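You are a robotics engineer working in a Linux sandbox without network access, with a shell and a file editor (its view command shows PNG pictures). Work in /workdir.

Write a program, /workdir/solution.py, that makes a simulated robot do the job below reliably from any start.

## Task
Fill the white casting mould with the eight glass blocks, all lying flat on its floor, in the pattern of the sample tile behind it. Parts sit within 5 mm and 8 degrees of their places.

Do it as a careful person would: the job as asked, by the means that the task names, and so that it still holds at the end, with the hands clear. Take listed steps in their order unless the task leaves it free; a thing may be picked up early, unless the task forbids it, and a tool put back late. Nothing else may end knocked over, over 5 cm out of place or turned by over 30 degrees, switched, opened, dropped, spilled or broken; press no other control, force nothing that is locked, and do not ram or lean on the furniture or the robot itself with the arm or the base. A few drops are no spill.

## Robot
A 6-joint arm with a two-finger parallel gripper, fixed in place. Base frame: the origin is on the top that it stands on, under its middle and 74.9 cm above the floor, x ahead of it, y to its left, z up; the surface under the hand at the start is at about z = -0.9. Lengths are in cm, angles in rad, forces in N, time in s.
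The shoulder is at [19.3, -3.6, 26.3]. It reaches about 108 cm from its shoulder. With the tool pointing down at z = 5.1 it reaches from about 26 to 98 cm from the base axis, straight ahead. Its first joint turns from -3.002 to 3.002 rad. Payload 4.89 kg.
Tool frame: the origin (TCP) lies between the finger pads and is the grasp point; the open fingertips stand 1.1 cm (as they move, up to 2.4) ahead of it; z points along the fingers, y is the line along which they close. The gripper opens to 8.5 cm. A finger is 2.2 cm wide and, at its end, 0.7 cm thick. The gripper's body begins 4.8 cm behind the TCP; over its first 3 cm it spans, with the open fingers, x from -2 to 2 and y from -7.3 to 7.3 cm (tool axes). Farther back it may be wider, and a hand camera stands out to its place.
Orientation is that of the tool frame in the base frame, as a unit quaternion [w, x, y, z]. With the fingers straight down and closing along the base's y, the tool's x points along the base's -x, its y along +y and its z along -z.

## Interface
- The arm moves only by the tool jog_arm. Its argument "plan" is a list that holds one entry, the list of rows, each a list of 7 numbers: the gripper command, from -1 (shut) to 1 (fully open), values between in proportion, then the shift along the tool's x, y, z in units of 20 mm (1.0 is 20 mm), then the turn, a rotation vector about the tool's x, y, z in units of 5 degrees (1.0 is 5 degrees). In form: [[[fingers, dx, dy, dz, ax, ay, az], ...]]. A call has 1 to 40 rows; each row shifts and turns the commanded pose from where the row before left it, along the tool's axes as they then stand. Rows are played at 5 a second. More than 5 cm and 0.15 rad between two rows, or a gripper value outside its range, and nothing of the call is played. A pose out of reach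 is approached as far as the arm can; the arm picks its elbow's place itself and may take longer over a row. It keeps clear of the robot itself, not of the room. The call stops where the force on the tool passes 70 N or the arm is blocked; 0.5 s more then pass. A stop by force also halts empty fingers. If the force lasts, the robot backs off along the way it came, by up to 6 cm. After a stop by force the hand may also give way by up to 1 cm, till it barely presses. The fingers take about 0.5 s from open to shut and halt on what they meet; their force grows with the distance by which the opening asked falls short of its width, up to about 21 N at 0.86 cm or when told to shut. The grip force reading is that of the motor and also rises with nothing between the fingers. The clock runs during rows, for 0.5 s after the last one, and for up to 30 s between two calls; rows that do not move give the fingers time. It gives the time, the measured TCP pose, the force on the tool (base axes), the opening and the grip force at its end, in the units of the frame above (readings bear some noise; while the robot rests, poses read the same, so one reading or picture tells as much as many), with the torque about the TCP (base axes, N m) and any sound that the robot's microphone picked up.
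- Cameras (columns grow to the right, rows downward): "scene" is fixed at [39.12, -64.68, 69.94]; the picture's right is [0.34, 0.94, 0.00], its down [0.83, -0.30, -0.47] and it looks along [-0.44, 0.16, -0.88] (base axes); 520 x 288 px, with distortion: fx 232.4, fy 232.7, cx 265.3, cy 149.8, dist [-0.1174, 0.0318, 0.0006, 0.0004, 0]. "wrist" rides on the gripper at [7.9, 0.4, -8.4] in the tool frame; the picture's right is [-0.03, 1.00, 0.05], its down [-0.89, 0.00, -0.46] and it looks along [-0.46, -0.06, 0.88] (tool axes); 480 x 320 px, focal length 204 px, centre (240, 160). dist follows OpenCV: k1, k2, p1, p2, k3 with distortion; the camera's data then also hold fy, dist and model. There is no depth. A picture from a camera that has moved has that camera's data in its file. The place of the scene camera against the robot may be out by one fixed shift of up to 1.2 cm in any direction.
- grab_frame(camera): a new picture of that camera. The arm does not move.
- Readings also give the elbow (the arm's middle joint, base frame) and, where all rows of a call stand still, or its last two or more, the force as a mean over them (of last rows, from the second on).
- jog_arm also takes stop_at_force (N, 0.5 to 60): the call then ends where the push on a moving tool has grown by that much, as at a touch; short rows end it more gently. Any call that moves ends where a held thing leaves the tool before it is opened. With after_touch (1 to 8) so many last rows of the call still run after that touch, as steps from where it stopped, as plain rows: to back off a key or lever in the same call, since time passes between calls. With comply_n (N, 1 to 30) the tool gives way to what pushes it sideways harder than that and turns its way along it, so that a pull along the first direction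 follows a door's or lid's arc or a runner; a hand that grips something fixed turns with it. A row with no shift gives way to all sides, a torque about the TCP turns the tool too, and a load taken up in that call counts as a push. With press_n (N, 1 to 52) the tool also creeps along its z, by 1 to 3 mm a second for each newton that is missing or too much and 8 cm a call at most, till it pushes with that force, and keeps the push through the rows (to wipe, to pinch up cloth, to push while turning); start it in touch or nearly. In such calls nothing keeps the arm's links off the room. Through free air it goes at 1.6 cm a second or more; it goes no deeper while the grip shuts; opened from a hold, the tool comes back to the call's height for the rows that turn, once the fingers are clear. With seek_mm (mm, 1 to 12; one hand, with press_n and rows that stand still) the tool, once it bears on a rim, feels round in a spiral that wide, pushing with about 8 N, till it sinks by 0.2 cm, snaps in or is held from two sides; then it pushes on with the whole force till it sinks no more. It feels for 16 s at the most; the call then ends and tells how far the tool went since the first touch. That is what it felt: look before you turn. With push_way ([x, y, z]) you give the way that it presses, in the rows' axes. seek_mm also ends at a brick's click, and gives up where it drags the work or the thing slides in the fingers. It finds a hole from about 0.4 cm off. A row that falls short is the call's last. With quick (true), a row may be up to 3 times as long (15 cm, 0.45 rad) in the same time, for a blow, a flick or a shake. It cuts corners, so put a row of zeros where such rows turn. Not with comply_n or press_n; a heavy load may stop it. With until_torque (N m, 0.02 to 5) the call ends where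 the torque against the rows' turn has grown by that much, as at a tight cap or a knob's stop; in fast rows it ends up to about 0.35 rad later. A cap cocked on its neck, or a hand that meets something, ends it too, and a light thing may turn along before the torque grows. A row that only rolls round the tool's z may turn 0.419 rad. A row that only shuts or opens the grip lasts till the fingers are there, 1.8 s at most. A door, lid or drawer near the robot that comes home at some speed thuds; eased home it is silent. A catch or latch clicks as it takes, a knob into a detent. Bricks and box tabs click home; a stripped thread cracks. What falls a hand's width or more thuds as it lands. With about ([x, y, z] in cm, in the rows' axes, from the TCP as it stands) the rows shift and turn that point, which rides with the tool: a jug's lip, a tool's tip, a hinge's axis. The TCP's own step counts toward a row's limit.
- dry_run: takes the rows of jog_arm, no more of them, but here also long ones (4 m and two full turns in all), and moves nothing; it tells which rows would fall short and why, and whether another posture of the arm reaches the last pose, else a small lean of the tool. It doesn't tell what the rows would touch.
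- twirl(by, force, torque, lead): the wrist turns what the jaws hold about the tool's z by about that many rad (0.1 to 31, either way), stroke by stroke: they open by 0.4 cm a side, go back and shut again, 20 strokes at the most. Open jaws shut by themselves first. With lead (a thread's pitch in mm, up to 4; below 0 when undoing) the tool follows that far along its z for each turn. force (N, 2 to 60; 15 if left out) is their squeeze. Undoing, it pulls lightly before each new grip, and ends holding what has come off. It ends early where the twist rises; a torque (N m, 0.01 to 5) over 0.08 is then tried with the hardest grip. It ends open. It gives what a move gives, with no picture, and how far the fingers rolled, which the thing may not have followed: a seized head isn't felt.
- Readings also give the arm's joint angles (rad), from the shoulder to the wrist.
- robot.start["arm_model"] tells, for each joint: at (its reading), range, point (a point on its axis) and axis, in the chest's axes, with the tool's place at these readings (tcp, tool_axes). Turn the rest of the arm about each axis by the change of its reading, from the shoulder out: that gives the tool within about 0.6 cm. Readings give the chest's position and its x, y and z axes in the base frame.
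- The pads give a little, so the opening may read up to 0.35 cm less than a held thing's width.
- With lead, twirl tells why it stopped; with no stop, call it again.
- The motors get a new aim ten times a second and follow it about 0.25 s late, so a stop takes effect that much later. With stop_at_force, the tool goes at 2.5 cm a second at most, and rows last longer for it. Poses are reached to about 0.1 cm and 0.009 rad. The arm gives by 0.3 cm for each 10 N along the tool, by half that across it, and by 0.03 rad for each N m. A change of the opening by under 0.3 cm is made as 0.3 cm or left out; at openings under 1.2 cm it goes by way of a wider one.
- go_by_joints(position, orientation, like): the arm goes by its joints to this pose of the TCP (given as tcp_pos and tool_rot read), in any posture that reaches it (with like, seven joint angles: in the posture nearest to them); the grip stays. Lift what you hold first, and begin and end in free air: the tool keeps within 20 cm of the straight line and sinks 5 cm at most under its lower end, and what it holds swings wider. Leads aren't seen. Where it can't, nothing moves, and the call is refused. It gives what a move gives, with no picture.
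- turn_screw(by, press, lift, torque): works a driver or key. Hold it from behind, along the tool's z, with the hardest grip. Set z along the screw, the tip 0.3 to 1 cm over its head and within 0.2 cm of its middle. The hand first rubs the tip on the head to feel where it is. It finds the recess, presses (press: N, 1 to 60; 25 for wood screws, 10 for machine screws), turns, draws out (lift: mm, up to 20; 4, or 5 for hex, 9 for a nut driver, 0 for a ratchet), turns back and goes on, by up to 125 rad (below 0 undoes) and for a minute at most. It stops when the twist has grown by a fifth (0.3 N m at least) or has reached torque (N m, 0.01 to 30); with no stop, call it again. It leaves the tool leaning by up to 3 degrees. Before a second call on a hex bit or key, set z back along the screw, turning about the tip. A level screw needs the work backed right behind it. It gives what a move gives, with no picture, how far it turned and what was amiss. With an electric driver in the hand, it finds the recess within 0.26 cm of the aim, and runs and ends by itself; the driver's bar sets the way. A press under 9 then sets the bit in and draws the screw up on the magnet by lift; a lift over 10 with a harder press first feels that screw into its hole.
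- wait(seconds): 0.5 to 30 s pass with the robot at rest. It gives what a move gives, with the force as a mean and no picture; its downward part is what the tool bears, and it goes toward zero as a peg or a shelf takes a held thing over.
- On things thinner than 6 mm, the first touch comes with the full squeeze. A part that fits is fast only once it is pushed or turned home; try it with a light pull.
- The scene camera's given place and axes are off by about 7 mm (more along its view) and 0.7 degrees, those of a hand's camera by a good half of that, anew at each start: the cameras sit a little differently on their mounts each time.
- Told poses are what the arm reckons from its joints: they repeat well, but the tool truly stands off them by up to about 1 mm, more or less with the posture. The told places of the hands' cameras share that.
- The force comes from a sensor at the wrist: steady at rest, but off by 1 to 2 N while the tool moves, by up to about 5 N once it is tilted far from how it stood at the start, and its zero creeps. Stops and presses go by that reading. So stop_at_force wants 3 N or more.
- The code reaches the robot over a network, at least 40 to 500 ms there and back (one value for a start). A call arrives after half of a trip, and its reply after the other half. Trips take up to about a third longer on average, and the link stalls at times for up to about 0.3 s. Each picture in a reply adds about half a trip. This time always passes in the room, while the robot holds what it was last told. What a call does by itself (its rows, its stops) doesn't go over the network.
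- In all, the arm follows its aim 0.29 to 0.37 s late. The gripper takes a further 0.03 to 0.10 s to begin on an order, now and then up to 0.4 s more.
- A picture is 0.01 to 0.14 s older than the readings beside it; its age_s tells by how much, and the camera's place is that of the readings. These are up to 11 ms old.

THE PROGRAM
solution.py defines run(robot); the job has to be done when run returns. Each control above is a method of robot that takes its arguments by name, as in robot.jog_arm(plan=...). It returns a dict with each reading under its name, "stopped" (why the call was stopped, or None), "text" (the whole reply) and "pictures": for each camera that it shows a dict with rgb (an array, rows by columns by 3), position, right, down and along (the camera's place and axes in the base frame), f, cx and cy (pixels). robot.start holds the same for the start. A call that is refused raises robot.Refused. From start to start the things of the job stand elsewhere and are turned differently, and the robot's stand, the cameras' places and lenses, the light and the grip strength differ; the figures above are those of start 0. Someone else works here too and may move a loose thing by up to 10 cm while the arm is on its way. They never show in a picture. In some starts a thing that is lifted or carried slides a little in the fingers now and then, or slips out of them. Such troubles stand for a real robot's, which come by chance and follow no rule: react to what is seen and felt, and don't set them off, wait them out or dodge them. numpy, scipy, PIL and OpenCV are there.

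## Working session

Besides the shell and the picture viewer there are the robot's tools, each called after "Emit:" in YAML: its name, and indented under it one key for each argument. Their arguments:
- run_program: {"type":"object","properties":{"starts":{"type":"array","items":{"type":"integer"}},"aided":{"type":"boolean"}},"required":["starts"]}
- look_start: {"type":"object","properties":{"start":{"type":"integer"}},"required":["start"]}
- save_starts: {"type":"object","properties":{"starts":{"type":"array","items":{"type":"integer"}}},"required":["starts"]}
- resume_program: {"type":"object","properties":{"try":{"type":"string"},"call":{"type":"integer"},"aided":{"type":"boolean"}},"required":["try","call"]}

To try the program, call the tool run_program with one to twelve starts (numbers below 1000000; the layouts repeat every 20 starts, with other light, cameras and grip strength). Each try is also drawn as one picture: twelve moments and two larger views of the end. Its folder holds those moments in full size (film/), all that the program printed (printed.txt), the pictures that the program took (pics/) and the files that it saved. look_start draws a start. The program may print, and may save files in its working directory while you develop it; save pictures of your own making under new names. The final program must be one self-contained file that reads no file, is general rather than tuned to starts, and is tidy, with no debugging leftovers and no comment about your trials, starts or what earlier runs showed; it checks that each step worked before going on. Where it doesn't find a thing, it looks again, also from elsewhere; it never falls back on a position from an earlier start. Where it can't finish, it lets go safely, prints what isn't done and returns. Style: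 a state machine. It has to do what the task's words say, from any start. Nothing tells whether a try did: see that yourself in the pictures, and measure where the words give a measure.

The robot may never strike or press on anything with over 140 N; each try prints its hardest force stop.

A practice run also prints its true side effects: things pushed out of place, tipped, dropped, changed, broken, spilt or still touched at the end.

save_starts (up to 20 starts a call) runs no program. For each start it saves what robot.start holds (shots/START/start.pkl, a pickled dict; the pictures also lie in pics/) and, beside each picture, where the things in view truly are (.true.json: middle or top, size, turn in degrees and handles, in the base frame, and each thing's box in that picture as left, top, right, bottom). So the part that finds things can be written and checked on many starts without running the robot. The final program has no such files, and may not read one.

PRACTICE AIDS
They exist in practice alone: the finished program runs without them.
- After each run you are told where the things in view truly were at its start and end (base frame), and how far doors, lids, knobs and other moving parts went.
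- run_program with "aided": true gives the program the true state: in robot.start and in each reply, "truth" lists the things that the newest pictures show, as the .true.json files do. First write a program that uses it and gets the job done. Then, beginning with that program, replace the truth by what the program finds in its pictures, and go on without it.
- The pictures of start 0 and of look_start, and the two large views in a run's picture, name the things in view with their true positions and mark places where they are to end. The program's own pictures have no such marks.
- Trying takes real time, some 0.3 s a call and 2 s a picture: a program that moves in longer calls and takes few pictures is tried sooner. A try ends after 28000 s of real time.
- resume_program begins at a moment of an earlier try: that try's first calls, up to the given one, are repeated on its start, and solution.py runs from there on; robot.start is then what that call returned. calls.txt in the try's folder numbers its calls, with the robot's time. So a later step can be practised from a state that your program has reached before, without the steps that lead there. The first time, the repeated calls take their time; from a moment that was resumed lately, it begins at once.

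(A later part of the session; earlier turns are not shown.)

```bash
cd /workdir; python3 -c "
import pickle,cv2,numpy as np,json
from scipy.spatial.transform import Rotation as R
np.set_printoptions(precision=2,suppress=True,linewidth=200)
for c in ('wrist','scene'):
    ims=[pickle.load(open(f'shots/{i}/start.pkl','rb'))['pictures'][c]['rgb'][:,:,::-1] for i in range(10,20)]
    ims+= [ims[0]*0]*2
    cv2.imwrite(f'v/all_{c}.png',np.vstack([np.hstack(ims[i*3:i*3+3]) for i in range(4)]))
for i in range(20):
    d=pickle.load(open(f'shots/{i}/start.pkl','rb'))
    q=d['tool_rot'];Rt=R.from_quat(q[1:]+q[:1]).as_matrix()
    w=d['pictures']['wrist']
    print(i,d['tcp_pos'],q,'cam',Rt.T@(w['position']-d['tcp_pos']),Rt.T@w['along'],Rt.T@w['right'],w['f'],w.get('dist'),d['joint angles'],d['chest position'])
for i in range(20):
    T={}
    for c in ('wrist','scene'):
        for t in json.load(open(f'shots/{i}/pics/000_{c}.true.json'))['things']: T[t['name']]=t
    m=T['casting mould'];print(i,m['centre'],m['size'],m['yaw'],m['foot_top_z'],[ (n,t['centre']) for n,t in T.items() if 'block' not in n and 'mould' not in n])
    print('    ',' '.join(f\"{n.split()[0][:3]}{t['size']}t{t['tilt']}\" for n,t in sorted(T.items()) if 'block' in n))
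"
```

```text
0 [5.48, -52.93, 31.87] [0.0, 0.0, 1.0, -0.001] cam [ 7.91  0.43 -8.4 ] [-0.46 -0.06  0.88] [-0.03  1.    0.05] 204.3 None [-1.838, 0.094, 0.0, 1.801, 1.899, 1.571, -1.838] [-0.01, 0.01, 26.3]
1 [38.41, -29.86, 25.49] [0.0, 0.0, 1.0, 0.0] cam [ 7.92  0.57 -8.26] [-0.38  0.02  0.92] [-0.05  1.   -0.04] 206.6 None [-1.054, -0.054, 0.0, 2.133, 2.079, 1.571, -1.052] [0.01, -0.01, 26.3]
2 [56.06, -4.62, 32.4] [0.001, -0.001, 1.0, 0.0] cam [ 8.   -0.42 -8.35] [-0.45  0.    0.89] [-0.06  1.   -0.04] 170.3 None [-0.361, 0.026, 0.0, 1.861, 1.888, 1.571, -0.363] [0.0, -0.01, 26.27]
3 [44.02, -38.96, 33.65] [0.0, 0.0, 1.0, 0.0] cam [ 8.4  -0.32 -8.26] [-0.37  0.04  0.93] [ 0.05  1.   -0.02] 193.5 None [-1.047, 0.119, 0.0, 1.728, 1.847, 1.571, -1.047] [-0.0, -0.01, 26.31]
4 [-12.77, -76.51, 23.45] [0.0, 0.0, 1.0, 0.0] cam [ 8.27  0.02 -8.18] [-0.37  0.06  0.93] [ 0.02  1.   -0.06] 192.8 None [-1.983, 0.768, 0.0, 1.04, 1.808, 1.571, -1.981] [-0.0, 0.02, 26.3]
5 [21.68, -40.83, 30.68] [0.0, 0.0, 1.0, 0.0] cam [ 7.83 -0.29 -8.14] [-0.4  -0.05  0.91] [0.01 1.   0.06] 172.2 None [-1.515, -0.12, 0.0, 2.046, 1.925, 1.571, -1.515] [-0.01, -0.01, 26.3]
6 [29.76, -31.61, 32.25] [0.0, 0.0, 1.0, 0.0] cam [ 7.57  0.3  -8.25] [-0.48  0.01  0.88] [-0.03  1.   -0.03] 182.4 None [-1.272, -0.248, 0.0, 2.103, 1.857, 1.571, -1.272] [0.01, -0.01, 26.3]
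7 [47.68, -43.27, 27.59] [0.0, -0.001, 1.0, 0.0] cam [ 7.49  0.36 -7.93] [-0.4  -0.02  0.92] [0.04 1.   0.03] 171.9 None [-1.03, 0.297, 0.0, 1.67, 1.967, 1.571, -1.031] [-0.01, -0.01, 26.3]
8 [59.07, -17.45, 30.06] [0.001, 0.0, 1.0, -0.001] cam [ 8.06  0.68 -8.12] [-0.38  0.02  0.92] [-0.04  1.   -0.04] 194.3 None [-0.56, 0.178, 0.0, 1.754, 1.934, 1.571, -0.559] [-0.02, 0.0, 26.29]
9 [38.41, -22.23, 34.44] [0.0, 0.0, 1.0, 0.0] cam [ 8.06  0.06 -8.14] [-0.36  0.05  0.93] [-0.05  1.   -0.07] 183.0 None [-0.949, -0.269, 0.0, 2.061, 1.792, 1.571, -0.949] [-0.02, -0.03, 26.31]
10 [60.35, -16.4, 32.96] [0.0, -0.001, 1.0, 0.0] cam [ 8.29 -0.07 -8.  ] [-0.42  0.07  0.91] [ 0.04  1.   -0.05] 190.7 None [-0.532, 0.178, 0.0, 1.676, 1.855, 1.571, -0.532] [-0.01, -0.02, 26.3]
11 [43.62, -43.38, 24.07] [0.0, 0.0, 1.0, 0.0] cam [ 7.77  0.04 -8.19] [-0.41  0.    0.91] [0.02 1.   0.01] 189.7 None [-1.091, 0.274, 0.0, 1.801, 2.075, 1.571, -1.093] [0.0, 0.0, 26.32]
12 [51.07, -23.88, 31.7] [0.0, 0.0, 1.0, -0.001] cam [ 7.73  0.03 -8.05] [-0.49  0.07  0.87] [ 0.02  1.   -0.07] 184.1 None [-0.752, 0.051, 0.0, 1.854, 1.906, 1.571, -0.752] [-0.01, 0.0, 26.29]
13 [26.19, -51.34, 27.3] [0.0, -0.001, 1.0, 0.0] cam [ 7.53  0.05 -8.  ] [-0.42 -0.07  0.91] [-0.03  1.    0.06] 168.0 None [-1.442, 0.188, 0.0, 1.819, 2.007, 1.571, -1.442] [-0.0, -0.01, 26.28]
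14 [14.12, -46.7, 29.97] [0.0, 0.0, 1.0, 0.0] cam [ 7.75  0.19 -8.45] [-0.39 -0.03  0.92] [0.04 1.   0.06] 181.4 None [-1.686, -0.021, 0.0, 1.974, 1.953, 1.571, -1.686] [0.0, 0.01, 26.31]
15 [-3.12, -55.99, 33.31] [0.0, 0.0, 1.0, 0.0] cam [ 7.69 -0.52 -7.95] [-0.41 -0.03  0.91] [-0.    1.    0.03] 171.9 None [-1.97, 0.175, 0.0, 1.672, 1.847, 1.571, -1.972] [0.0, 0.02, 26.31]
16 [36.48, -26.37, 26.45] [0.0, 0.0, 1.0, 0.0] cam [ 7.82  0.32 -7.81] [-0.4   0.01  0.92] [0.09 1.   0.02] 167.7 None [-1.052, -0.166, 0.0, 2.201, 2.035, 1.571, -1.052] [-0.0, 0.02, 26.29]
17 [3.27, -45.06, 25.41] [0.001, 0.0, 1.0, 0.001] cam [ 8.14  0.03 -7.77] [-0.4  -0.04  0.92] [0.03 1.   0.05] 163.9 None [-1.932, -0.024, 0.0, 2.107, 2.079, 1.571, -1.932] [0.01, -0.01, 26.3]
18 [63.58, -9.31, 32.42] [0.0, 0.0, 1.0, 0.0] cam [ 8.05 -0.38 -8.29] [-0.46  0.04  0.89] [-0.02  1.   -0.05] 176.4 None [-0.393, 0.218, 0.0, 1.642, 1.859, 1.571, -0.393] [-0.01, -0.0, 26.29]
19 [59.78, -3.24, 35.31] [0.0, 0.0, 1.0, 0.0] cam [ 8.39 -0.1  -7.85] [-0.43  0.05  0.9 ] [ 0.09  1.   -0.01] 185.9 None [-0.312, 0.094, 0.0, 1.71, 1.806, 1.571, -0.312] [-0.0, 0.0, 26.31]
0 [20.6, -54.4, 0.2] [14.1, 14.1, 2.2] -108.0 [-0.9, 1.3] [('powder stock jar', [-10.1, -70.0, 4.9])]
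     bla[4.0, 3.4, 2.0]t0 blu[4.3, 3.4, 2.0]t0 gre[4.2, 3.4, 2.0]t0 ora[6.4, 4.0, 2.0]t0 pur[4.0, 3.4, 2.0]t0 red[5.8, 3.4, 2.0]t0 tea[5.1, 3.4, 2.0]t0 yel[6.7, 4.0, 2.0]t0
1 [39.8, -50.4, 1.1] [15.3, 15.3, 2.4] 48.0 [-0.1, 2.3] [('clay pot', [27.5, -7.5, 2.3]), ('pen pot', [58.3, -11.2, 4.9]), ('sample board', [64.1, -45.2, 8.5]), ('blue glass puck', [41.5, 1.4, 0.9]), ('support bar', [26.3, 4.7, 0.7])]
     bla[4.3, 3.7, 2.2]t0 blu[4.7, 3.7, 2.2]t0 gre[4.5, 3.7, 2.2]t0 ora[6.9, 4.3, 2.2]t0 pur[4.3, 3.7, 2.2]t0 red[6.3, 3.7, 2.2]t0 tea[5.5, 3.7, 2.2]t0 yel[7.3, 4.3, 2.2]t0
2 [48.5, -35.9, 0.2] [14.2, 14.2, 2.2] -72.0 [-0.9, 1.3] [('pen pot', [61.7, 7.9, 3.8]), ('sample board', [72.8, -15.9, 7.1]), ('blue glass puck', [33.9, 8.6, -0.1]), ('clay pot', [26.1, 2.7, 1.5])]
     bla[4.0, 3.5, 2.1]t0 blu[4.4, 3.5, 2.1]t0 gre[4.2, 3.5, 2.1]t0 ora[6.4, 4.0, 2.1]t0 pur[4.0, 3.5, 2.1]t0 red[5.9, 3.5, 2.1]t0 tea[5.1, 3.5, 2.1]t0 yel[6.8, 4.0, 2.1]t0
3 [67.6, -18.4, 0.9] [16.4, 16.4, 2.6] -28.0 [-0.4, 2.2] []
     bla[4.6, 4.0, 2.4]t0 blu[5.0, 4.0, 2.4]t0 gre[4.8, 4.0, 2.4]t0 ora[7.4, 4.6, 2.4]t0 pur[4.6, 4.0, 2.4]t0 red[6.7, 4.0, 2.4]t0 tea[5.9, 4.0, 2.4]t0 yel[7.8, 4.6, 2.4]t0
4 [32.6, -58.8, 0.3] [14.5, 14.5, 2.3] -80.0 [-0.9, 1.4] [('kitchen roll', [3.3, -95.3, 10.6])]
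     bla[4.1, 3.5, 2.1]t0 blu[4.5, 3.5, 2.1]t0 gre[4.3, 3.5, 2.1]t0 ora[6.6, 4.1, 2.1]t0 pur[4.1, 3.5, 2.1]t0 red[6.0, 3.5, 2.1]t0 tea[5.2, 3.5, 2.1]t0 yel[7.0, 4.1, 2.1]t0
5 [22.8, -54.9, 0.2] [15.0, 15.0, 2.4] -99.0 [-1.0, 1.4] [('sample board', [47.9, -54.3, 7.4]), ('clay pot', [26.3, -8.0, 1.4])]
     bla[4.2, 3.6, 2.2]t0 blu[4.6, 3.6, 2.2]t0 gre[4.4, 3.6, 2.2]t0 ora[6.8, 4.2, 2.2]t0 pur[4.2, 3.6, 2.2]t0 red[6.2, 3.6, 2.2]t0 tea[5.4, 3.6, 2.2]t0 yel[7.2, 4.2, 2.2]t0
6 [25.6, -63.8, 0.8] [15.8, 15.8, 2.5] -94.0 [-0.5, 2.0] [('clay pot', [25.7, -22.1, 1.9]), ('blue glass puck', [35.3, -21.0, 0.5]), ('support bar', [31.9, -1.5, 0.3]), ('pen pot', [56.4, -31.9, 4.3])]
     bla[4.4, 3.8, 2.3]t0 blu[4.9, 3.8, 2.3]t0 gre[4.7, 3.8, 2.3]t0 ora[7.1, 4.5, 2.3]t0 pur[4.4, 3.8, 2.3]t0 red[6.5, 3.8, 2.3]t0 tea[5.7, 3.8, 2.3]t0 yel[7.6, 4.5, 2.3]t0
7 [21.7, -58.4, 0.2] [14.1, 14.1, 2.2] -96.0 [-0.9, 1.3] [('kitchen roll', [46.5, -31.5, 10.6]), ('sample board', [53.0, -56.7, 7.1]), ('blue glass puck', [45.2, -11.8, 0.0]), ('clay pot', [30.8, -14.5, 1.4])]
     bla[4.0, 3.4, 2.0]t0 blu[4.3, 3.4, 2.0]t0 gre[4.2, 3.4, 2.0]t0 ora[6.4, 4.0, 2.0]t0 pur[4.0, 3.4, 2.0]t0 red[5.8, 3.4, 2.0]t0 tea[5.1, 3.4, 2.0]t0 yel[6.8, 4.0, 2.0]t0
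8 [39.2, -50.8, 1.2] [15.8, 15.8, 2.5] -77.0 [-0.1, 2.4] [('pen pot', [68.9, -14.8, 5.2]), ('sample board', [59.6, -41.4, 8.8]), ('blue glass puck', [41.3, -3.0, 0.8]), ('clay pot', [31.0, -3.4, 2.2])]
     bla[4.4, 3.8, 2.3]t0 blu[4.9, 3.8, 2.3]t0 gre[4.7, 3.8, 2.3]t0 ora[7.1, 4.5, 2.3]t0 pur[4.4, 3.8, 2.3]t0 red[6.5, 3.8, 2.3]t0 tea[5.7, 3.8, 2.3]t0 yel[7.6, 4.5, 2.3]t0
9 [34.1, -58.6, 1.2] [16.2, 16.2, 2.6] -97.0 [-0.1, 2.5] [('clay pot', [28.1, -17.5, 2.5]), ('blue glass puck', [40.2, -10.7, 0.9]), ('pen pot', [63.1, -23.7, 5.0]), ('support bar', [27.9, 3.1, 0.6]), ('sample board', [54.9, -54.0, 9.1])]
     bla[4.6, 3.9, 2.3]t0 blu[5.0, 3.9, 2.3]t0 gre[4.8, 3.9, 2.3]t0 ora[7.3, 4.6, 2.3]t0 pur[4.6, 3.9, 2.3]t0 red[6.7, 3.9, 2.3]t0 tea[5.8, 3.9, 2.3]t0 yel[7.8, 4.6, 2.3]t0
10 [62.2, -34.6, 0.2] [14.0, 14.0, 2.2] -62.0 [-0.9, 1.3] [('sample board', [79.3, -20.1, 7.0]), ('powder stock jar', [40.9, -8.2, 4.9]), ('pen pot', [69.5, 4.4, 4.1])]
     bla[4.0, 3.4, 2.0]t0 blu[4.3, 3.4, 2.0]t0 gre[4.1, 3.4, 2.0]t0 ora[6.3, 4.0, 2.0]t0 pur[4.0, 3.4, 2.0]t0 red[5.8, 3.4, 2.0]t0 tea[5.0, 3.4, 2.0]t0 yel[6.7, 4.0, 2.0]t0
11 [23.5, -64.5, 1.0] [14.3, 14.3, 2.3] -102.0 [-0.1, 2.1] [('pen pot', [55.0, -28.7, 5.1]), ('sample board', [54.8, -63.6, 7.9]), ('blue glass puck', [40.0, -19.3, 0.8]), ('clay pot', [26.6, -19.6, 2.4]), ('small spray bottle', [46.3, -83.7, 10.6]), ('support bar', [29.5, -7.9, 0.5])]
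     bla[4.0, 3.5, 2.1]t0 blu[4.4, 3.5, 2.1]t0 gre[4.2, 3.5, 2.1]t0 ora[6.5, 4.1, 2.1]t0 pur[4.0, 3.5, 2.1]t0 red[5.9, 3.5, 2.1]t0 tea[5.1, 3.5, 2.1]t0 yel[6.9, 4.1, 2.1]t0
12 [60.6, -20.6, 0.8] [15.1, 15.1, 2.4] -25.0 [-0.4, 2.0] []
     bla[4.2, 3.7, 2.2]t0 blu[4.6, 3.7, 2.2]t0 gre[4.4, 3.7, 2.2]t0 ora[6.8, 4.3, 2.2]t0 pur[4.2, 3.7, 2.2]t0 red[6.2, 3.7, 2.2]t0 tea[5.4, 3.7, 2.2]t0 yel[7.2, 4.3, 2.2]t0
13 [15.6, -63.7, 1.1] [14.5, 14.5, 2.3] -121.0 [-0.1, 2.2] [('sample board', [35.9, -63.6, 8.1]), ('pen pot', [52.1, -43.0, 5.1]), ('clay pot', [22.2, -19.0, 2.5]), ('small spray bottle', [-13.8, -59.1, 10.5]), ('blue glass puck', [31.9, -15.8, 0.9])]
     bla[4.1, 3.5, 2.1]t0 blu[4.5, 3.5, 2.1]t0 gre[4.3, 3.5, 2.1]t0 ora[6.6, 4.1, 2.1]t0 pur[4.1, 3.5, 2.1]t0 red[6.0, 3.5, 2.1]t0 tea[5.2, 3.5, 2.1]t0 yel[7.0, 4.1, 2.1]t0
14 [53.1, -38.9, 0.5] [14.6, 14.6, 2.3] -66.0 [-0.6, 1.7] [('kitchen roll', [37.1, -71.1, 10.9])]
     bla[4.1, 3.6, 2.1]t0 blu[4.5, 3.6, 2.1]t0 gre[4.3, 3.6, 2.1]t0 ora[6.6, 4.1, 2.1]t0 pur[4.1, 3.6, 2.1]t0 red[6.0, 3.6, 2.1]t0 tea[5.2, 3.6, 2.1]t0 yel[7.0, 4.1, 2.1]t0
15 [18.2, -64.7, 0.9] [14.3, 14.3, 2.3] -68.0 [-0.2, 2.0] [('kitchen roll', [-1.3, -86.8, 11.3])]
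     bla[4.0, 3.5, 2.1]t0 blu[4.4, 3.5, 2.1]t0 gre[4.2, 3.5, 2.1]t0 ora[6.5, 4.1, 2.1]t0 pur[4.0, 3.5, 2.1]t0 red[5.9, 3.5, 2.1]t0 tea[5.1, 3.5, 2.1]t0 yel[6.9, 4.1, 2.1]t0
16 [39.7, -48.0, 0.9] [14.7, 14.7, 2.3] -63.0 [-0.2, 2.1] [('clay pot', [28.9, -5.6, 2.1]), ('sample board', [66.0, -34.8, 8.0]), ('blue glass puck', [42.3, -0.3, 0.7]), ('pen pot', [63.0, -6.8, 4.8]), ('support bar', [27.2, 7.3, 0.4])]
     bla[4.1, 3.6, 2.1]t0 blu[4.5, 3.6, 2.1]t0 gre[4.3, 3.6, 2.1]t0 ora[6.6, 4.2, 2.1]t0 pur[4.1, 3.6, 2.1]t0 red[6.0, 3.6, 2.1]t0 tea[5.3, 3.6, 2.1]t0 yel[7.0, 4.2, 2.1]t0
17 [21.7, -56.3, 0.9] [15.2, 15.2, 2.4] -106.0 [-0.3, 2.1] [('kitchen roll', [-6.3, -75.4, 11.2])]
     bla[4.3, 3.7, 2.2]t0 blu[4.7, 3.7, 2.2]t0 gre[4.5, 3.7, 2.2]t0 ora[6.9, 4.3, 2.2]t0 pur[4.3, 3.7, 2.2]t0 red[6.3, 3.7, 2.2]t0 tea[5.5, 3.7, 2.2]t0 yel[7.3, 4.3, 2.2]t0
18 [37.8, -49.6, 1.2] [15.7, 15.7, 2.5] -90.0 [0.0, 2.4] [('pen pot', [65.1, -15.5, 5.2]), ('blue glass puck', [42.5, 0.1, 0.9]), ('sample board', [62.5, -44.6, 8.8])]
     bla[4.4, 3.8, 2.3]t0 blu[4.8, 3.8, 2.3]t0 gre[4.6, 3.8, 2.3]t0 ora[7.1, 4.4, 2.3]t0 pur[4.4, 3.8, 2.3]t0 red[6.5, 3.8, 2.3]t0 tea[5.6, 3.8, 2.3]t0 yel[7.5, 4.4, 2.3]t0
19 [19.3, -58.0, 0.3] [14.8, 14.8, 2.3] -107.0 [-0.9, 1.4] [('leaflet', [64.8, 10.2, 12.6]), ('blue glass puck', [39.9, -18.4, 0.1]), ('support bar', [33.0, 2.8, -0.3])]
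     bla[4.2, 3.6, 2.1]t0 blu[4.5, 3.6, 2.1]t0 gre[4.4, 3.6, 2.1]t0 ora[6.7, 4.2, 2.1]t0 pur[4.2, 3.6, 2.1]t0 red[6.1, 3.6, 2.1]t0 tea[5.3, 3.6, 2.1]t0 yel[7.1, 4.2, 2.1]t0
```

View /workdir/v/all_scene.png

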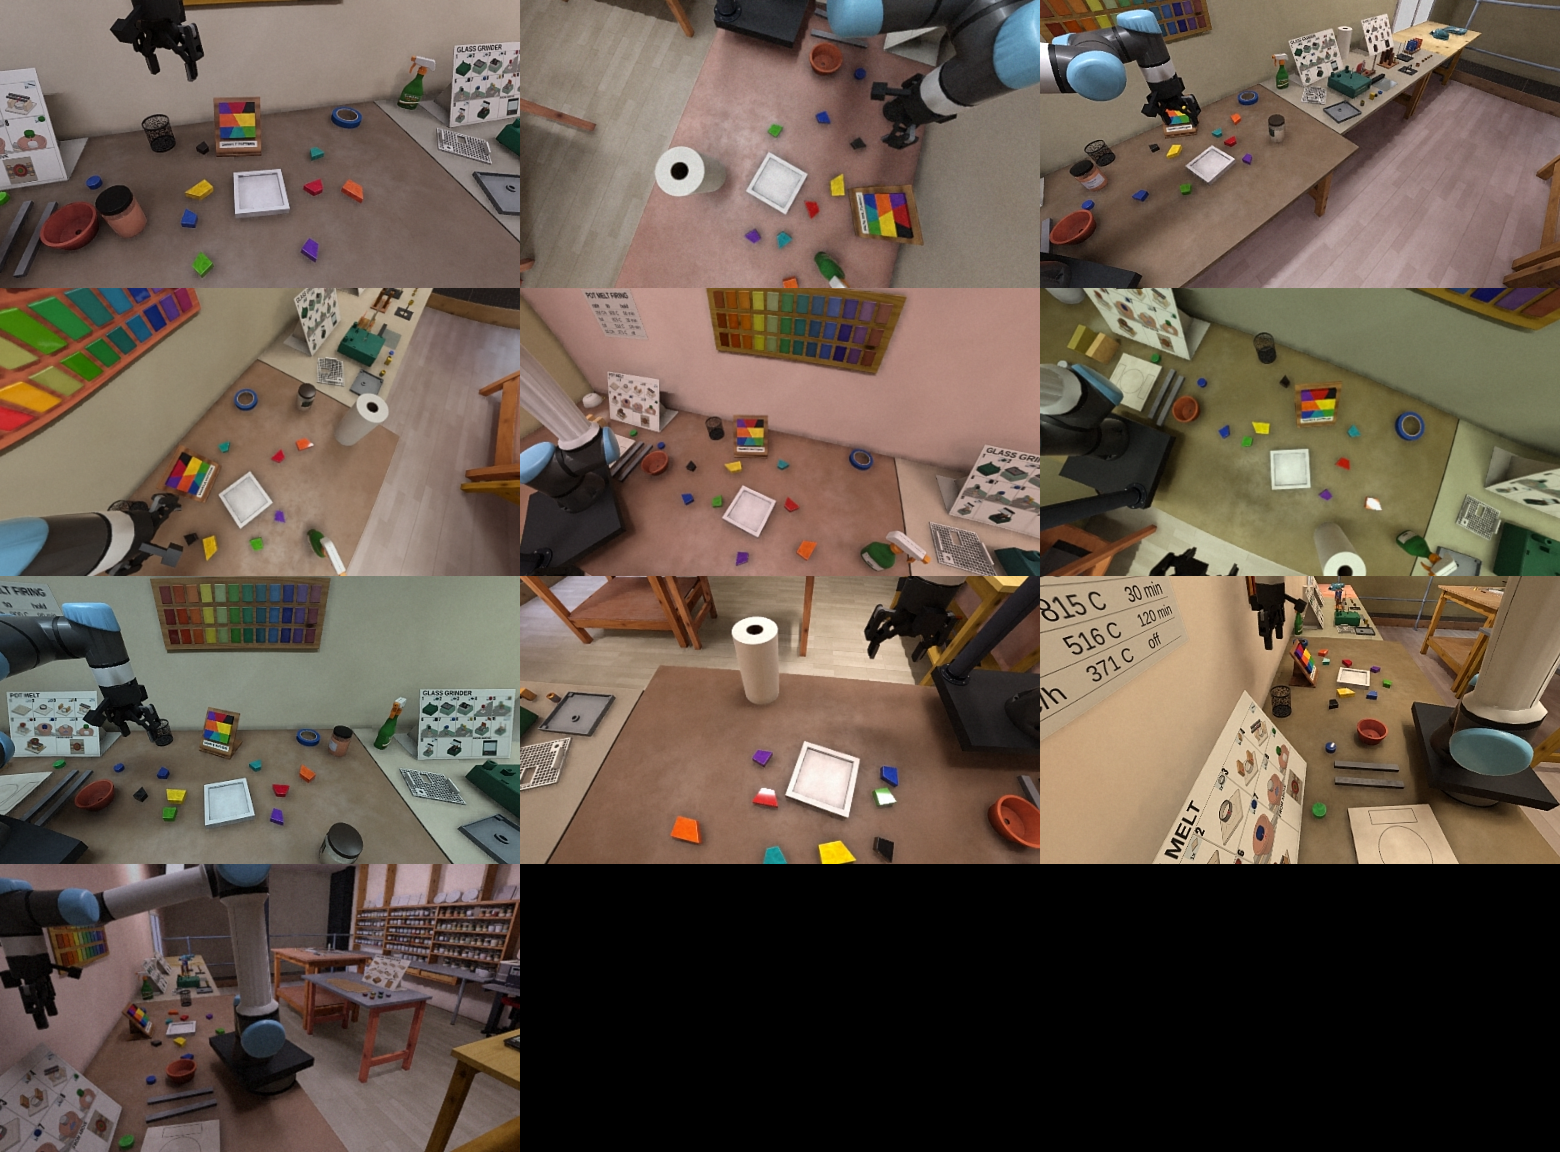

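```bash
cd /workdir; mkdir -p dev; cat > dev/explib.py <<'EOF'
import numpy as np, pickle, time
from scipy.spatial.transform import Rotation as Rot
np.set_printoptions(precision=3,suppress=True,linewidth=200)
def down(psi,tilt=0.0):
    c,s=np.cos(psi),np.sin(psi)
    R=np.array([[-c,-s,0],[-s,c,0],[0,0,-1.0]])
    return R@Rot.from_rotvec([0,tilt,0]).as_matrix()
class Arm:
    def __init__(s,robot):
        s.r=robot; s.last=robot.start; s.g=1.0; s.views=[]; s.T={}
        s.upd(robot.start)
    def upd(s,o):
        if 'tcp_pos' in o: s.last=o
        tr=o.get('truth')
        if tr:
            for t in (tr['things'] if isinstance(tr,dict) and 'things' in tr else tr): s.T[t['name']]=t
        return o
    @property
    def p(s): return np.array(s.last['tcp_pos'],float)
    @property
    def R(s):
        q=s.last['tool_rot']; return Rot.from_quat([q[1],q[2],q[3],q[0]]).as_matrix()
    def move(s,p,R=None,step=3.0,hold=1,**kw):
        p0,R0=s.p,s.R
        R=R0 if R is None else R
        p=np.array(p,float)
        rv=Rot.from_matrix(R0.T@R).as_rotvec()
        n=int(max(1,np.ceil(np.linalg.norm(p-p0)/step),np.ceil(np.linalg.norm(rv)/0.14)))
        rows=[];Rc=R0
        for i in range(n):
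            rows.append([s.g,*(Rc.T@(p-p0)/n/2),*np.degrees(rv/n)/5])
            Rc=Rc@Rot.from_rotvec(rv/n).as_matrix()
        rows+=[[s.g,0,0,0,0,0,0]]*hold
        t=time.time()
        o=s.upd(s.r.jog_arm(plan=[[[float(x) for x in r] for r in rows]],**kw))
        print('move',p,'err',s.p-p,np.degrees(Rot.from_matrix(R.T@s.R).as_rotvec()),'F',o['ft_force'],o['stopped'],'clk',o['clock'],list(o.get('pictures',{})),round(time.time()-t,2))
        return o
    def grip(s,g,n=3):
        s.g=g
        o=s.upd(s.r.jog_arm(plan=[[[g,0,0,0,0,0,0]]*n]))
        print('grip',g,o['grip_width'],o['finger_force'],o['ft_force'],o['tcp_pos'])
    def look(s,tag=''):
        t=time.time()
        o=s.upd(s.r.grab_frame(camera='wrist'))
        s.views.append(dict(tag=tag,pic=o['pictures']['wrist'],p=s.p,R=s.R,w=s.last['grip_width'],T=dict(s.T),q=s.last['joint angles']))
        if len(s.views)==1: print(o['text'],list(o),round(time.time()-t,2))
    def save(s): pickle.dump(s.views,open('views.pkl','wb'))
EOF
cat dev/explib.py > solution.py; cat >> solution.py <<'EOF'
def run(robot):
    a=Arm(robot)
    print(type(robot.start['truth']), [m for m in dir(robot) if not m.startswith('_')])
    m=a.T['casting mould']; c=np.array(m['centre']); z0,z1=m['foot_top_z']
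    psi=np.radians(m['yaw']+90)
    h=np.array([np.cos(psi),np.sin(psi),0]); l=np.array([-h[1],h[0],0])
    P=lambda f,s,z: np.array([*(c+f*h+s*l)[:2],z])
    o=a.move(P(0,0,30),down(psi)); print(o['text']); a.look('m30')
    a.move(P(10,0,24),down(psi)); a.look('sample')
    a.move(P(10,0,20),down(psi,-0.3)); a.look('sample2')
    a.move(P(0,0,15),down(psi)); a.look('m15')
    a.move(P(0,0,7),down(psi)); a.look('m7')
    for d in (-1.57,-3.1,-1.57,0,1.2):
        a.move(P(0,0,7),down(psi+d)); a.look('m7r')
    a.move(P(0,0,7),down(psi))
    for g in (0.5,0.2,0,-0.5,-1): a.grip(g)
    a.look('shut')
    for g in (-1,0):
        a.grip(g)
        a.move(P(0,0,4.5),down(psi))
        a.move(P(0,0,1),down(psi),step=0.1,hold=0,stop_at_force=4)
        a.grip(g)
        a.move(P(0,0,6),down(psi))
    for g in (-1,-0.2,0,0.2,0.5):
        a.grip(g)
        a.move(P(-13,0,6),down(psi))
        a.move(P(-13,0,2.5),down(psi))
        a.move(P(-13,0,0),down(psi),step=0.1,hold=0,stop_at_force=4)
        a.move(P(-13,0,6),down(psi))
    a.move(P(-13,0,12),down(psi))
    for name in ('green','yellow','purple','red','orange','teal'):
        b=a.T[name+' glass block']; bc=np.array(b['centre']); y=np.radians(b['yaw'])
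        while y>0: y-=np.pi
        a.grip(1)
        a.move([bc[0],bc[1],12],down(y)); a.look(name+'12')
        a.move([bc[0],bc[1],5],down(y)); a.look(name+'5')
        if name in('green','yellow'):
            a.grip(0.3)
            a.move([bc[0],bc[1],b['foot_top_z'][1]+2.2-0.7],down(y),step=1); a.look(name+'pre')
            a.grip(-1); a.look(name+'held')
            a.move([bc[0],bc[1],8],down(y)); a.look(name+'lift')
            a.grip(-1)
            a.move([bc[0],bc[1],b['foot_top_z'][1]+2.2-0.7+0.6],down(y),step=1); a.look(name+'low')
            a.grip(0.3);a.look(name+'dropped')
        a.move([bc[0],bc[1],12],down(y))
    a.save()
EOF
```

```text
(no output)
```

Emit:
run_program:
  starts: [0]
  aided: true

```text
start 0: the program ran to its end; ended at 175 s after 123 calls; force stops 0; side effects: none; picture: runs/004_start0/film.png
truly, at the start (base frame, cm): casting mould middle [20.6, -54.4, 0.2], turned -108.0 degrees; blue glass block middle [30.0, -23.1, 0.1], turned -31.0 degrees; teal glass block middle [25.5, -77.1, 0.1], turned 52.0 degrees; green glass block middle [9.8, -39.5, 0.1], turned -99.0 degrees; orange glass block middle [15.1, -76.1, 0.1], turned -120.0 degrees; yellow glass block middle [25.7, -40.5, 0.1], turned -39.0 degrees; purple glass block middle [7.1, -62.9, 0.1], turned -153.0 degrees; red glass block middle [19.1, -67.2, 0.1], turned -82.0 degrees; black glass block middle [43.8, -38.0, 0.1], turned 18.0 degrees; powder stock jar middle [-10.1, -70.0, 4.9], turned -75.0 degrees
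truly, at the end (base frame, cm): casting mould middle [20.6, -54.4, 0.2], turned -108.0 degrees; blue glass block middle [30.0, -23.1, 0.1], turned -31.0 degrees; teal glass block middle [25.5, -77.1, 0.1], turned 52.0 degrees; green glass block middle [9.9, -39.5, 0.1], turned -100.0 degrees; orange glass block middle [15.1, -76.1, 0.1], turned -120.0 degrees; yellow glass block middle [25.9, -40.3, 0.1], turned -39.0 degrees; purple glass block middle [7.1, -62.9, 0.1], turned -153.0 degrees; red glass block middle [19.1, -67.2, 0.1], turned -82.0 degrees; black glass block middle [43.8, -38.0, 0.1], turned 18.0 degrees; powder stock jar middle [9.4, -92.7, 4.9], turned -43.0 degrees; kitchen roll middle [22.7, -101.9, 10.6], turned -42.0 degrees; masking tape middle [40.1, -94.9, 0.4], turned 127.0 degrees; sample board middle [45.9, -53.0, 7.0], turned -119.0 degrees; powder stock jar middle [-10.1, -70.0, 4.9], turned -75.0 degrees
e [ 25.7 -40.5  12. ] err [-0.02 -0.03 -0.02] [0.146 0.07  0.007] F [-0.6, -0.3, 0.1] None clk 130.1 [] 1.09
move [ 25.7 -40.5   5. ] err [0.   0.03 0.  ] [-0.146 -0.07   0.153] F [-0.2, -0.3, 0.6] None clk 131.8 [] 0.76
grip 0.3 5.52 0.0 [0.0, -0.4, 0.6] [25.71, -40.47, 4.97]
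move [ 25.7 -40.5   2.6] err [ 0.02 -0.01  0.05] [-0.146 -0.07   0.007] F [-0.3, 0.1, 0.2] None clk 135.1 [] 0.74
grip -1 4.0 20.5 [0.4, -0.7, 2.2] [25.72, -40.5, 2.67]
move [ 25.7 -40.5   8. ] err [-0.01 -0.04 -0.02] [0.115 0.324 0.007] F [0.0, -0.3, -1.2] None clk 138.4 [] 1.18
grip -1 3.96 21.4 [0.0, -0.2, -1.1] [25.69, -40.54, 7.96]
move [ 25.7 -40.5   3.2] err [ 0.04  0.08 -0.04] [-0.185 -0.178  0.153] F [-0.1, -0.6, -0.5] None clk 141.8 [] 1.69
grip 0.3 5.52 0.0 [-0.2, -0.5, 0.6] [25.74, -40.42, 3.17]
move [ 25.7 -40.5  12. ] err [ 0.01 -0.01  0.02] [0.146 0.07  0.007] F [-0.2, -0.5, -0.5] None clk 145.3 [] 0.75
grip 1 8.52 0.1 [-0.1, -0.6, -0.2] [25.71, -40.51, 12.03]
move [  7.1 -62.9  12. ] err [-0.14  0.02  0.12] [-0.223 -0.053  0.178] F [0.6, -0.3, -0.1] None clk 151.0 [] 1.84
move [  7.1 -62.9   5. ] err [ 0.    0.06 -0.04] [-0.223 -0.053  0.066] F [-0.1, -0.5, 0.3] None clk 152.7 [] 0.73
move [  7.1 -62.9  12. ] err [ 0.08 -0.06  0.1 ] [ 0.388 -0.143  0.066] F [-0.1, 0.1, 0.0] None clk 154.4 [] 0.72
grip 1 8.52 0.1 [0.0, 0.0, 0.0] [7.18, -62.96, 12.08]
move [ 19.1 -67.2  12. ] err [-0.05  0.08  0.02] [-0.064 -0.248 -0.113] F [-0.3, -0.3, -0.4] None clk 158.5 [] 1.22
move [ 19.1 -67.2   5. ] err [ 0.03 -0.01 -0.03] [-0.259  0.225 -0.027] F [0.5, -0.7, 0.3] None clk 160.3 [] 0.76
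move [ 19.1 -67.2  12. ] err [ 0.03 -0.05  0.02] [ 0.     0.    -0.027] F [0.3, -0.3, 0.0] None clk 162.0 [] 0.78
grip 1 8.52 0.1 [0.4, -0.3, -0.1] [19.12, -67.25, 12.01]
move [ 15.1 -76.1  12. ] err [-0.08  0.03  0.04] [ 0.256  0.015 -0.101] F [0.5, -0.1, 0.2] None clk 165.3 [] 0.95
move [ 15.1 -76.1   5. ] err [ 0.   -0.04  0.01] [-0.141 -0.214  0.254] F [0.3, -0.3, 0.4] None clk 167.0 [] 0.78
move [ 15.1 -76.1  12. ] err [ 0.05  0.02 -0.04] [-0.057  0.099 -0.158] F [-0.2, -0.4, -0.2] None clk 168.7 [] 0.76
grip 1 8.52 0.0 [0.1, -0.4, -0.1] [15.15, -76.09, 11.95]
move [ 25.5 -77.1  12. ] err [-0.01 -0.02  0.  ] [0.103 0.05  0.049] F [-0.2, -0.1, 0.1] None clk 171.8 [] 0.78
move [ 25.5 -77.1   5. ] err [-0.02  0.   -0.01] [0.103 0.05  0.049] F [0.3, 0.0, 0.7] None clk 173.6 [] 0.74
move [ 25.5 -77.1  12. ] err [-0.01  0.    0.05] [-0.103 -0.05   0.049] F [-0.2, -0.4, -0.1] None clk 175.3 [] 0.77
```

```bash
cd /workdir; ls runs/004_start0 runs/004_start0/pics | head -30; head -110 runs/004_start0/printed.txt; python3 -c "
import pickle,cv2,numpy as np
V=pickle.load(open('runs/004_start0/views.pkl','rb'))
ims=[cv2.putText(v['pic']['rgb'][:,:,::-1].copy(),str(i)+v['tag'],(5,15),0,0.5,(0,255,255)) for i,v in enumerate(V)]
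cv2.imwrite('v/a.png',np.vstack([np.hstack(ims[i*4:i*4+4]) for i in range(5)]))
"
```

```text
runs/004_start0:
calls.txt
film
film.png
pics
printed.txt
solution.py
views.pkl

runs/004_start0/pics:
000_scene.json
000_scene.png
000_wrist.json
000_wrist.png
002_wrist.json
002_wrist.png
004_wrist.json
004_wrist.png
007_wrist.json
007_wrist.png
009_wrist.json
009_wrist.png
011_wrist.json
011_wrist.png
014_wrist.json
014_wrist.png
016_wrist.json
016_wrist.png
019_wrist.json
019_wrist.png
<class 'list'> ['Refused', 'start']
move [ 20.6 -54.4  30. ] err [-0.04 -0.02 -0.05] [ 0.149  0.208 -0.055] F [0.1, -0.3, 0.1] None clk 2.1 [] 1.01
clock: 2.1
tcp_pos: [20.56, -54.42, 29.95]
tool_rot: [-0.002, 0.156, 0.988, -0.001]
ft_force: [0.1, -0.3, 0.1]
moment: [0.02, 0.03, -0.01]
grip_width: 8.52
finger_force: 0.2
joint angles: [-1.548, 0.19, 0.0, 1.742, 1.934, 1.574, -1.234]
elbow: [6.89, -7.99, 67.99]
joints allow a turn about the tool's z of: [4.189, -1.745]
chest position: [-0.01, 0.01, 26.3]
chest axes: [[1.0, 0.0001, 0.0], [-0.0001, 1.0, 0.0], [0.0, 0.0, 1.0]]
taken ['stopped', 'text', 'taken', 'truth', 'pictures'] 0.43
move [ 30.111 -57.49   24.   ] err [0.059 0.06  0.04 ] [-0.036 -0.226  0.058] F [0.0, 0.0, 0.0] None clk 4.0 [] 0.93
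move [ 30.111 -57.49   20.   ] err [-0.001 -0.04   0.1  ] [-0.044  0.079 -0.078] F [0.7, -0.2, 0.9] None clk 5.8 [] 0.75
move [ 20.6 -54.4  15. ] err [-0.01  0.   -0.05] [-0.226  0.036 -0.055] F [0.4, -0.5, 0.2] None clk 7.7 [] 0.87
move [ 20.6 -54.4   7. ] err [ 0.02  0.01 -0.05] [ 0.131  0.095 -0.055] F [0.1, -0.2, 0.7] None clk 9.4 [] 0.78
move [ 20.6 -54.4   7. ] err [-0.03  0.02  0.04] [-0.345 -0.109  0.025] F [0.0, -0.2, 0.6] None clk 13.0 [] 1.53
move [ 20.6 -54.4   7. ] err [-0.04  0.02  0.  ] [0.    0.    0.254] F [0.3, -0.3, 0.3] None clk 16.3 [] 1.46
move [ 20.6 -54.4   7. ] err [-0.04  0.02 -0.04] [ 0.067 -0.093  0.185] F [0.2, -0.3, 0.5] None clk 19.7 [] 1.43
move [ 20.6 -54.4   7. ] err [-0.04  0.01 -0.07] [ 0.     0.    -0.281] F [0.0, -0.5, 0.5] None clk 23.2 [] 1.46
move [ 20.6 -54.4   7. ] err [-0.03 -0.01  0.1 ] [-0.104 -0.049  0.084] F [-0.2, -0.1, 0.2] None clk 26.1 [] 1.22
move [ 20.6 -54.4   7. ] err [-0.02  0.03 -0.04] [-0.131 -0.095 -0.055] F [0.2, -0.1, 0.4] None clk 29.0 [] 1.34
grip 0.5 6.4 0.0 [0.2, 0.0, 0.2] [20.58, -54.37, 6.95]
grip 0.2 5.12 0.0 [0.0, -0.2, 0.5] [20.58, -54.37, 6.95]
grip 0 4.32 0.1 [-0.1, -0.3, 0.3] [20.58, -54.37, 6.94]
grip -0.5 2.12 0.0 [0.0, -0.3, 0.4] [20.58, -54.37, 6.94]
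grip -1 0.0 16.4 [-0.3, 0.0, 0.3] [20.58, -54.37, 6.93]
grip -1 0.0 16.6 [-0.2, -0.2, 0.5] [20.58, -54.37, 6.94]
move [ 20.6 -54.4   4.5] err [-0.05  0.02  0.01] [-0.131 -0.095 -0.055] F [0.3, -0.9, 0.8] None clk 39.5 [] 0.87
move [ 20.6 -54.4   1. ] err [-0.04 -0.04  1.8 ] [-0.131 -0.095 -0.055] F [0.3, -0.6, 0.9] stopped in row 21: the force on the tool changed by as much as was asked; the commanded pose now lies on the row's line, as far along as the tool got clk 44.3 [] 2.68
grip -1 0.0 16.6 [0.4, -0.3, 0.7] [20.56, -54.44, 2.81]
move [ 20.6 -54.4   6. ] err [ 0.07  0.06 -0.04] [ 0.429  0.512 -0.168] F [-0.2, -0.9, -0.1] None clk 47.0 [] 0.76
grip 0 4.2 0.0 [-0.1, -0.7, -0.2] [20.67, -54.34, 5.95]
move [ 20.6 -54.4   4.5] err [-0.05 -0.06  0.09] [-0.131 -0.095  0.416] F [-0.2, 0.0, 0.3] None clk 49.9 [] 0.52
move [ 20.6 -54.4   1. ] err [-0.05 -0.03  1.61] [0.    0.    0.416] F [0.2, -0.7, 0.5] stopped in row 23: the force on the tool changed by as much as was asked; the commanded pose now lies on the row's line, as far along as the tool got clk 55.1 [] 2.65
grip 0 4.2 0.1 [0.1, -0.8, 0.5] [20.55, -54.43, 2.61]
move [ 20.6 -54.4   6. ] err [0.07 0.04 0.  ] [-0.018 -0.113 -0.055] F [-0.6, -0.2, 0.0] None clk 57.8 [] 0.77
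grip -1 0.0 16.7 [-0.3, -0.7, -0.1] [20.67, -54.36, 5.99]
move [  8.236 -50.383   6.   ] err [-0.026  0.033 -0.01 ] [-0.018 -0.113 -0.055] F [0.4, -0.1, 0.3] None clk 61.3 [] 0.99
move [  8.236 -50.383   2.5  ] err [-0.016 -0.017 -0.06 ] [-0.113  0.018  0.303] F [0.1, -0.3, 0.6] None clk 62.7 [] 0.96
move [  8.236 -50.383   0.   ] err [-0.036 -0.017  1.5  ] [-0.113  0.018  0.416] F [-0.3, -0.3, 0.8] stopped in row 12: the force on the tool changed by as much as was asked; the commanded pose now lies on the row's line, as far along as the tool got clk 65.7 [] 1.59
move [  8.236 -50.383   6.   ] err [0.054 0.003 0.   ] [-0.113  0.018 -0.055] F [-0.2, -0.3, 0.2] None clk 67.0 [] 0.77
grip -0.2 3.4 0.0 [-0.3, -0.4, -0.1] [8.29, -50.38, 5.99]
move [  8.236 -50.383   6.   ] err [-0.056  0.013 -0.03 ] [-0.113  0.018 -0.055] F [-0.3, -0.4, 0.1] None clk 69.7 [] 0.51
move [  8.236 -50.383   2.5  ] err [ 0.034 -0.007  0.02 ] [ 0.339 -0.054 -0.055] F [0.0, -0.3, 0.6] None clk 71.1 [] 0.63
move [  8.236 -50.383   0.   ] err [ 0.044 -0.027  1.44 ] [ 0.339 -0.054 -0.055] F [0.2, -0.1, 0.7] stopped in row 14: the force on the tool changed by as much as was asked; the commanded pose now lies on the row's line, as far along as the tool got clk 74.6 [] 1.63
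move [  8.236 -50.383   6.   ] err [ 0.024 -0.027 -0.01 ] [-0.226  0.036 -0.055] F [-0.2, -0.2, 0.0] None clk 75.9 [] 0.82
grip 0 4.28 0.1 [-0.1, -0.2, -0.3] [8.26, -50.42, 5.99]
move [  8.236 -50.383   6.   ] err [-0.066  0.013 -0.02 ] [-0.226  0.036 -0.055] F [0.0, -0.6, -0.1] None clk 78.6 [] 0.51
move [  8.236 -50.383   2.5  ] err [ 0.004 -0.017  0.02 ] [ 0.34  -0.054 -0.168] F [-0.1, -0.5, 0.4] None clk 80.0 [] 0.58
move [  8.236 -50.383   0.   ] err [ 0.004 -0.077  1.33 ] [ 0.226 -0.036 -0.168] F [0.2, -0.4, 0.8] stopped in row 16: the force on the tool changed by as much as was asked; the commanded pose now lies on the row's line, as far along as the tool got clk 83.7 [] 1.79
move [  8.236 -50.383   6.   ] err [0.044 0.063 0.   ] [-0.113  0.018  0.303] F [-0.2, -0.1, -0.5] None clk 85.0 [] 0.63
grip 0.2 5.08 0.1 [-0.3, -0.2, -0.4] [8.27, -50.32, 5.99]
move [  8.236 -50.383   6.   ] err [ 0.004 -0.057 -0.03 ] [-0.113  0.018 -0.281] F [0.1, -0.3, 0.1] None clk 87.8 [] 0.54
move [  8.236 -50.383   2.5  ] err [0.044 0.043 0.06 ] [0.    0.    0.303] F [-0.3, -0.4, 0.4] None clk 89.1 [] 0.62
move [  8.236 -50.383   0.   ] err [0.034 0.023 1.21 ] [0.    0.    0.303] F [-0.3, 0.0, 1.7] stopped in row 17: the force on the tool changed by as much as was asked; the commanded pose now lies on the row's line, as far along as the tool got clk 93.1 [] 1.85
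move [  8.236 -50.383   6.   ] err [-0.056  0.073  0.04 ] [ 0.208 -0.149 -0.168] F [0.0, -0.2, -0.3] None clk 94.5 [] 0.79
grip 0.5 6.4 0.1 [0.3, -0.4, -0.3] [8.18, -50.31, 6.03]
move [  8.236 -50.383   6.   ] err [ 0.014 -0.067 -0.09 ] [ 0.208 -0.149 -0.168] F [0.5, -0.5, 0.5] None clk 97.2 [] 0.55
move [  8.236 -50.383   2.5  ] err [ 0.024 -0.017  0.06 ] [-0.244 -0.077 -0.168] F [0.2, -0.4, 0.5] None clk 98.5 [] 0.65
move [  8.236 -50.383   0.   ] err [ 0.024 -0.047  0.91 ] [0.    0.    0.303] F [0.1, 0.5, 1.5] stopped in row 20: the force on the tool changed by as much as was asked; the commanded pose now lies on the row's line, as far along as the tool got clk 103.2 [] 2.31
move [  8.236 -50.383   6.   ] err [-0.016  0.023 -0.07 ] [-0.131 -0.095  0.303] F [0.0, -0.3, 0.3] None clk 104.5 [] 0.64
move [  8.236 -50.383  12.   ] err [0.014 0.073 0.04 ] [-0.131 -0.095 -0.168] F [-0.1, -0.8, 0.1] None clk 106.1 [] 0.96
grip 1 8.52 0.0 [0.4, -0.8, 0.2] [8.25, -50.31, 12.03]
move [  9.8 -39.5  12. ] err [ 0.01 -0.02 -0.08] [-0.113 -0.398 -0.24 ] F [0.1, -1.0, -0.1] None clk 110.8 [] 1.48
move [  9.8 -39.5   5. ] err [-0.06  0.01 -0.04] [-0.162  0.013  0.245] F [0.2, -0.5, 0.5] None clk 112.5 [] 0.78
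grip 0.3 5.48 0.0 [0.2, -0.4, 0.6] [9.75, -39.48, 4.96]
move [  9.8 -39.5   2.6] err [ 0.02 -0.02  0.05] [ 0.261  0.223 -0.24 ] F [0.1, -0.7, 0.4] None clk 115.8 [] 0.72
grip -1 3.44 21.2 [0.1, -0.4, 0.1] [9.83, -39.52, 2.68]
move [  9.8 -39.5   8. ] err [-0.02  0.06 -0.06] [-0.236  0.1    0.245] F [0.3, -0.5, -0.8] None clk 119.0 [] 1.15
grip -1 3.44 21.1 [0.5, -0.3, -0.9] [9.78, -39.45, 7.93]
move [  9.8 -39.5   3.2] err [-0.01  0.   -0.02] [ 0.149 -0.174 -0.24 ] F [-0.4, -0.4, -0.8] None clk 122.5 [] 1.62
grip 0.3 5.56 0.1 [-0.4, -0.1, 0.4] [9.79, -39.5, 3.15]
move [  9.8 -39.5  12. ] err [-0.01 -0.02  0.1 ] [-0.162  0.013  0.083] F [0.1, -0.4, 0.3] None clk 126.0 [] 0.72
grip 1 8.52 0.1 [0.1, -0.8, 0.1] [9.79, -39.53, 12.09]
move [ 25.7 -40.5  12. ] err [-0.02 -0.03 -0.02] [0.146 0.07  0.007] F [-0.6, -0.3, 0.1] None clk 130.1 [] 1.09
move [ 25.7 -40.5   5. ] err [0.   0.03 0.  ] [-0.146 -0.07   0.153] F [-0.2, -0.3, 0.6] None clk 131.8 [] 0.76
grip 0.3 5.52 0.0 [0.0, -0.4, 0.6] [25.71, -40.47, 4.97]
move [ 25.7 -40.5   2.6] err [ 0.02 -0.01  0.05] [-0.146 -0.07   0.007] F [-0.3, 0.1, 0.2] None clk 135.1 [] 0.74
grip -1 4.0 20.5 [0.4, -0.7, 2.2] [25.72, -40.5, 2.67]
move [ 25.7 -40.5   8. ] err [-0.01 -0.04 -0.02] [0.115 0.324 0.007] F [0.0, -0.3, -1.2] None clk 138.4 [] 1.18
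grip -1 3.96 21.4 [0.0, -0.2, -1.1] [25.69, -40.54, 7.96]
move [ 25.7 -40.5   3.2] err [ 0.04  0.08 -0.04] [-0.185 -0.178  0.153] F [-0.1, -0.6, -0.5] None clk 141.8 [] 1.69
grip 0.3 5.52 0.0 [-0.2, -0.5, 0.6] [25.74, -40.42, 3.17]
move [ 25.7 -40.5  12. ] err [ 0.01 -0.01  0.02] [0.146 0.07  0.007] F [-0.2, -0.5, -0.5] None clk 145.3 [] 0.75
grip 1 8.52 0.1 [-0.1, -0.6, -0.2] [25.71, -40.51, 12.03]
move [  7.1 -62.9  12. ] err [-0.14  0.02  0.12] [-0.223 -0.053  0.178] F [0.6, -0.3, -0.1] None clk 151.0 [] 1.84
move [  7.1 -62.9   5. ] err [ 0.    0.06 -0.04] [-0.223 -0.053  0.066] F [-0.1, -0.5, 0.3] None clk 152.7 [] 0.73
move [  7.1 -62.9  12. ] err [ 0.08 -0.06  0.1 ] [ 0.388 -0.143  0.066] F [-0.1, 0.1, 0.0] None clk 154.4 [] 0.72
grip 1 8.52 0.1 [0.0, 0.0, 0.0] [7.18, -62.96, 12.08]
move [ 19.1 -67.2  12. ] err [-0.05  0.08  0.02] [-0.064 -0.248 -0.113] F [-0.3, -0.3, -0.4] None clk 158.5 [] 1.22
move [ 19.1 -67.2   5. ] err [ 0.03 -0.01 -0.03] [-0.259  0.225 -0.027] F [0.5, -0.7, 0.3] None clk 160.3 [] 0.76
move [ 19.1 -67.2  12. ] err [ 0.03 -0.05  0.02] [ 0.     0.    -0.027] F [0.3, -0.3, 0.0] None clk 162.0 [] 0.78
grip 1 8.52 0.1 [0.4, -0.3, -0.1] [19.12, -67.25, 12.01]
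move [ 15.1 -76.1  12. ] err [-0.08  0.03  0.04] [ 0.256  0.015 -0.101] F [0.5, -0.1, 0.2] None clk 165.3 [] 0.95
move [ 15.1 -76.1   5. ] err [ 0.   -0.04  0.01] [-0.141 -0.214  0.254] F [0.3, -0.3, 0.4] None clk 167.0 [] 0.78
move [ 15.1 -76.1  12. ] err [ 0.05  0.02 -0.04] [-0.057  0.099 -0.158] F [-0.2, -0.4, -0.2] None clk 168.7 [] 0.76
grip 1 8.52 0.0 [0.1, -0.4, -0.1] [15.15, -76.09, 11.95]
move [ 25.5 -77.1  12. ] err [-0.01 -0.02  0.  ] [0.103 0.05  0.049] F [-0.2, -0.1, 0.1] None clk 171.8 [] 0.78
move [ 25.5 -77.1   5. ] err [-0.02  0.   -0.01] [0.103 0.05  0.049] F [0.3, 0.0, 0.7] None clk 173.6 [] 0.74
move [ 25.5 -77.1  12. ] err [-0.01  0.    0.05] [-0.103 -0.05   0.049] F [-0.2, -0.4, -0.1] None clk 175.3 [] 0.77
```

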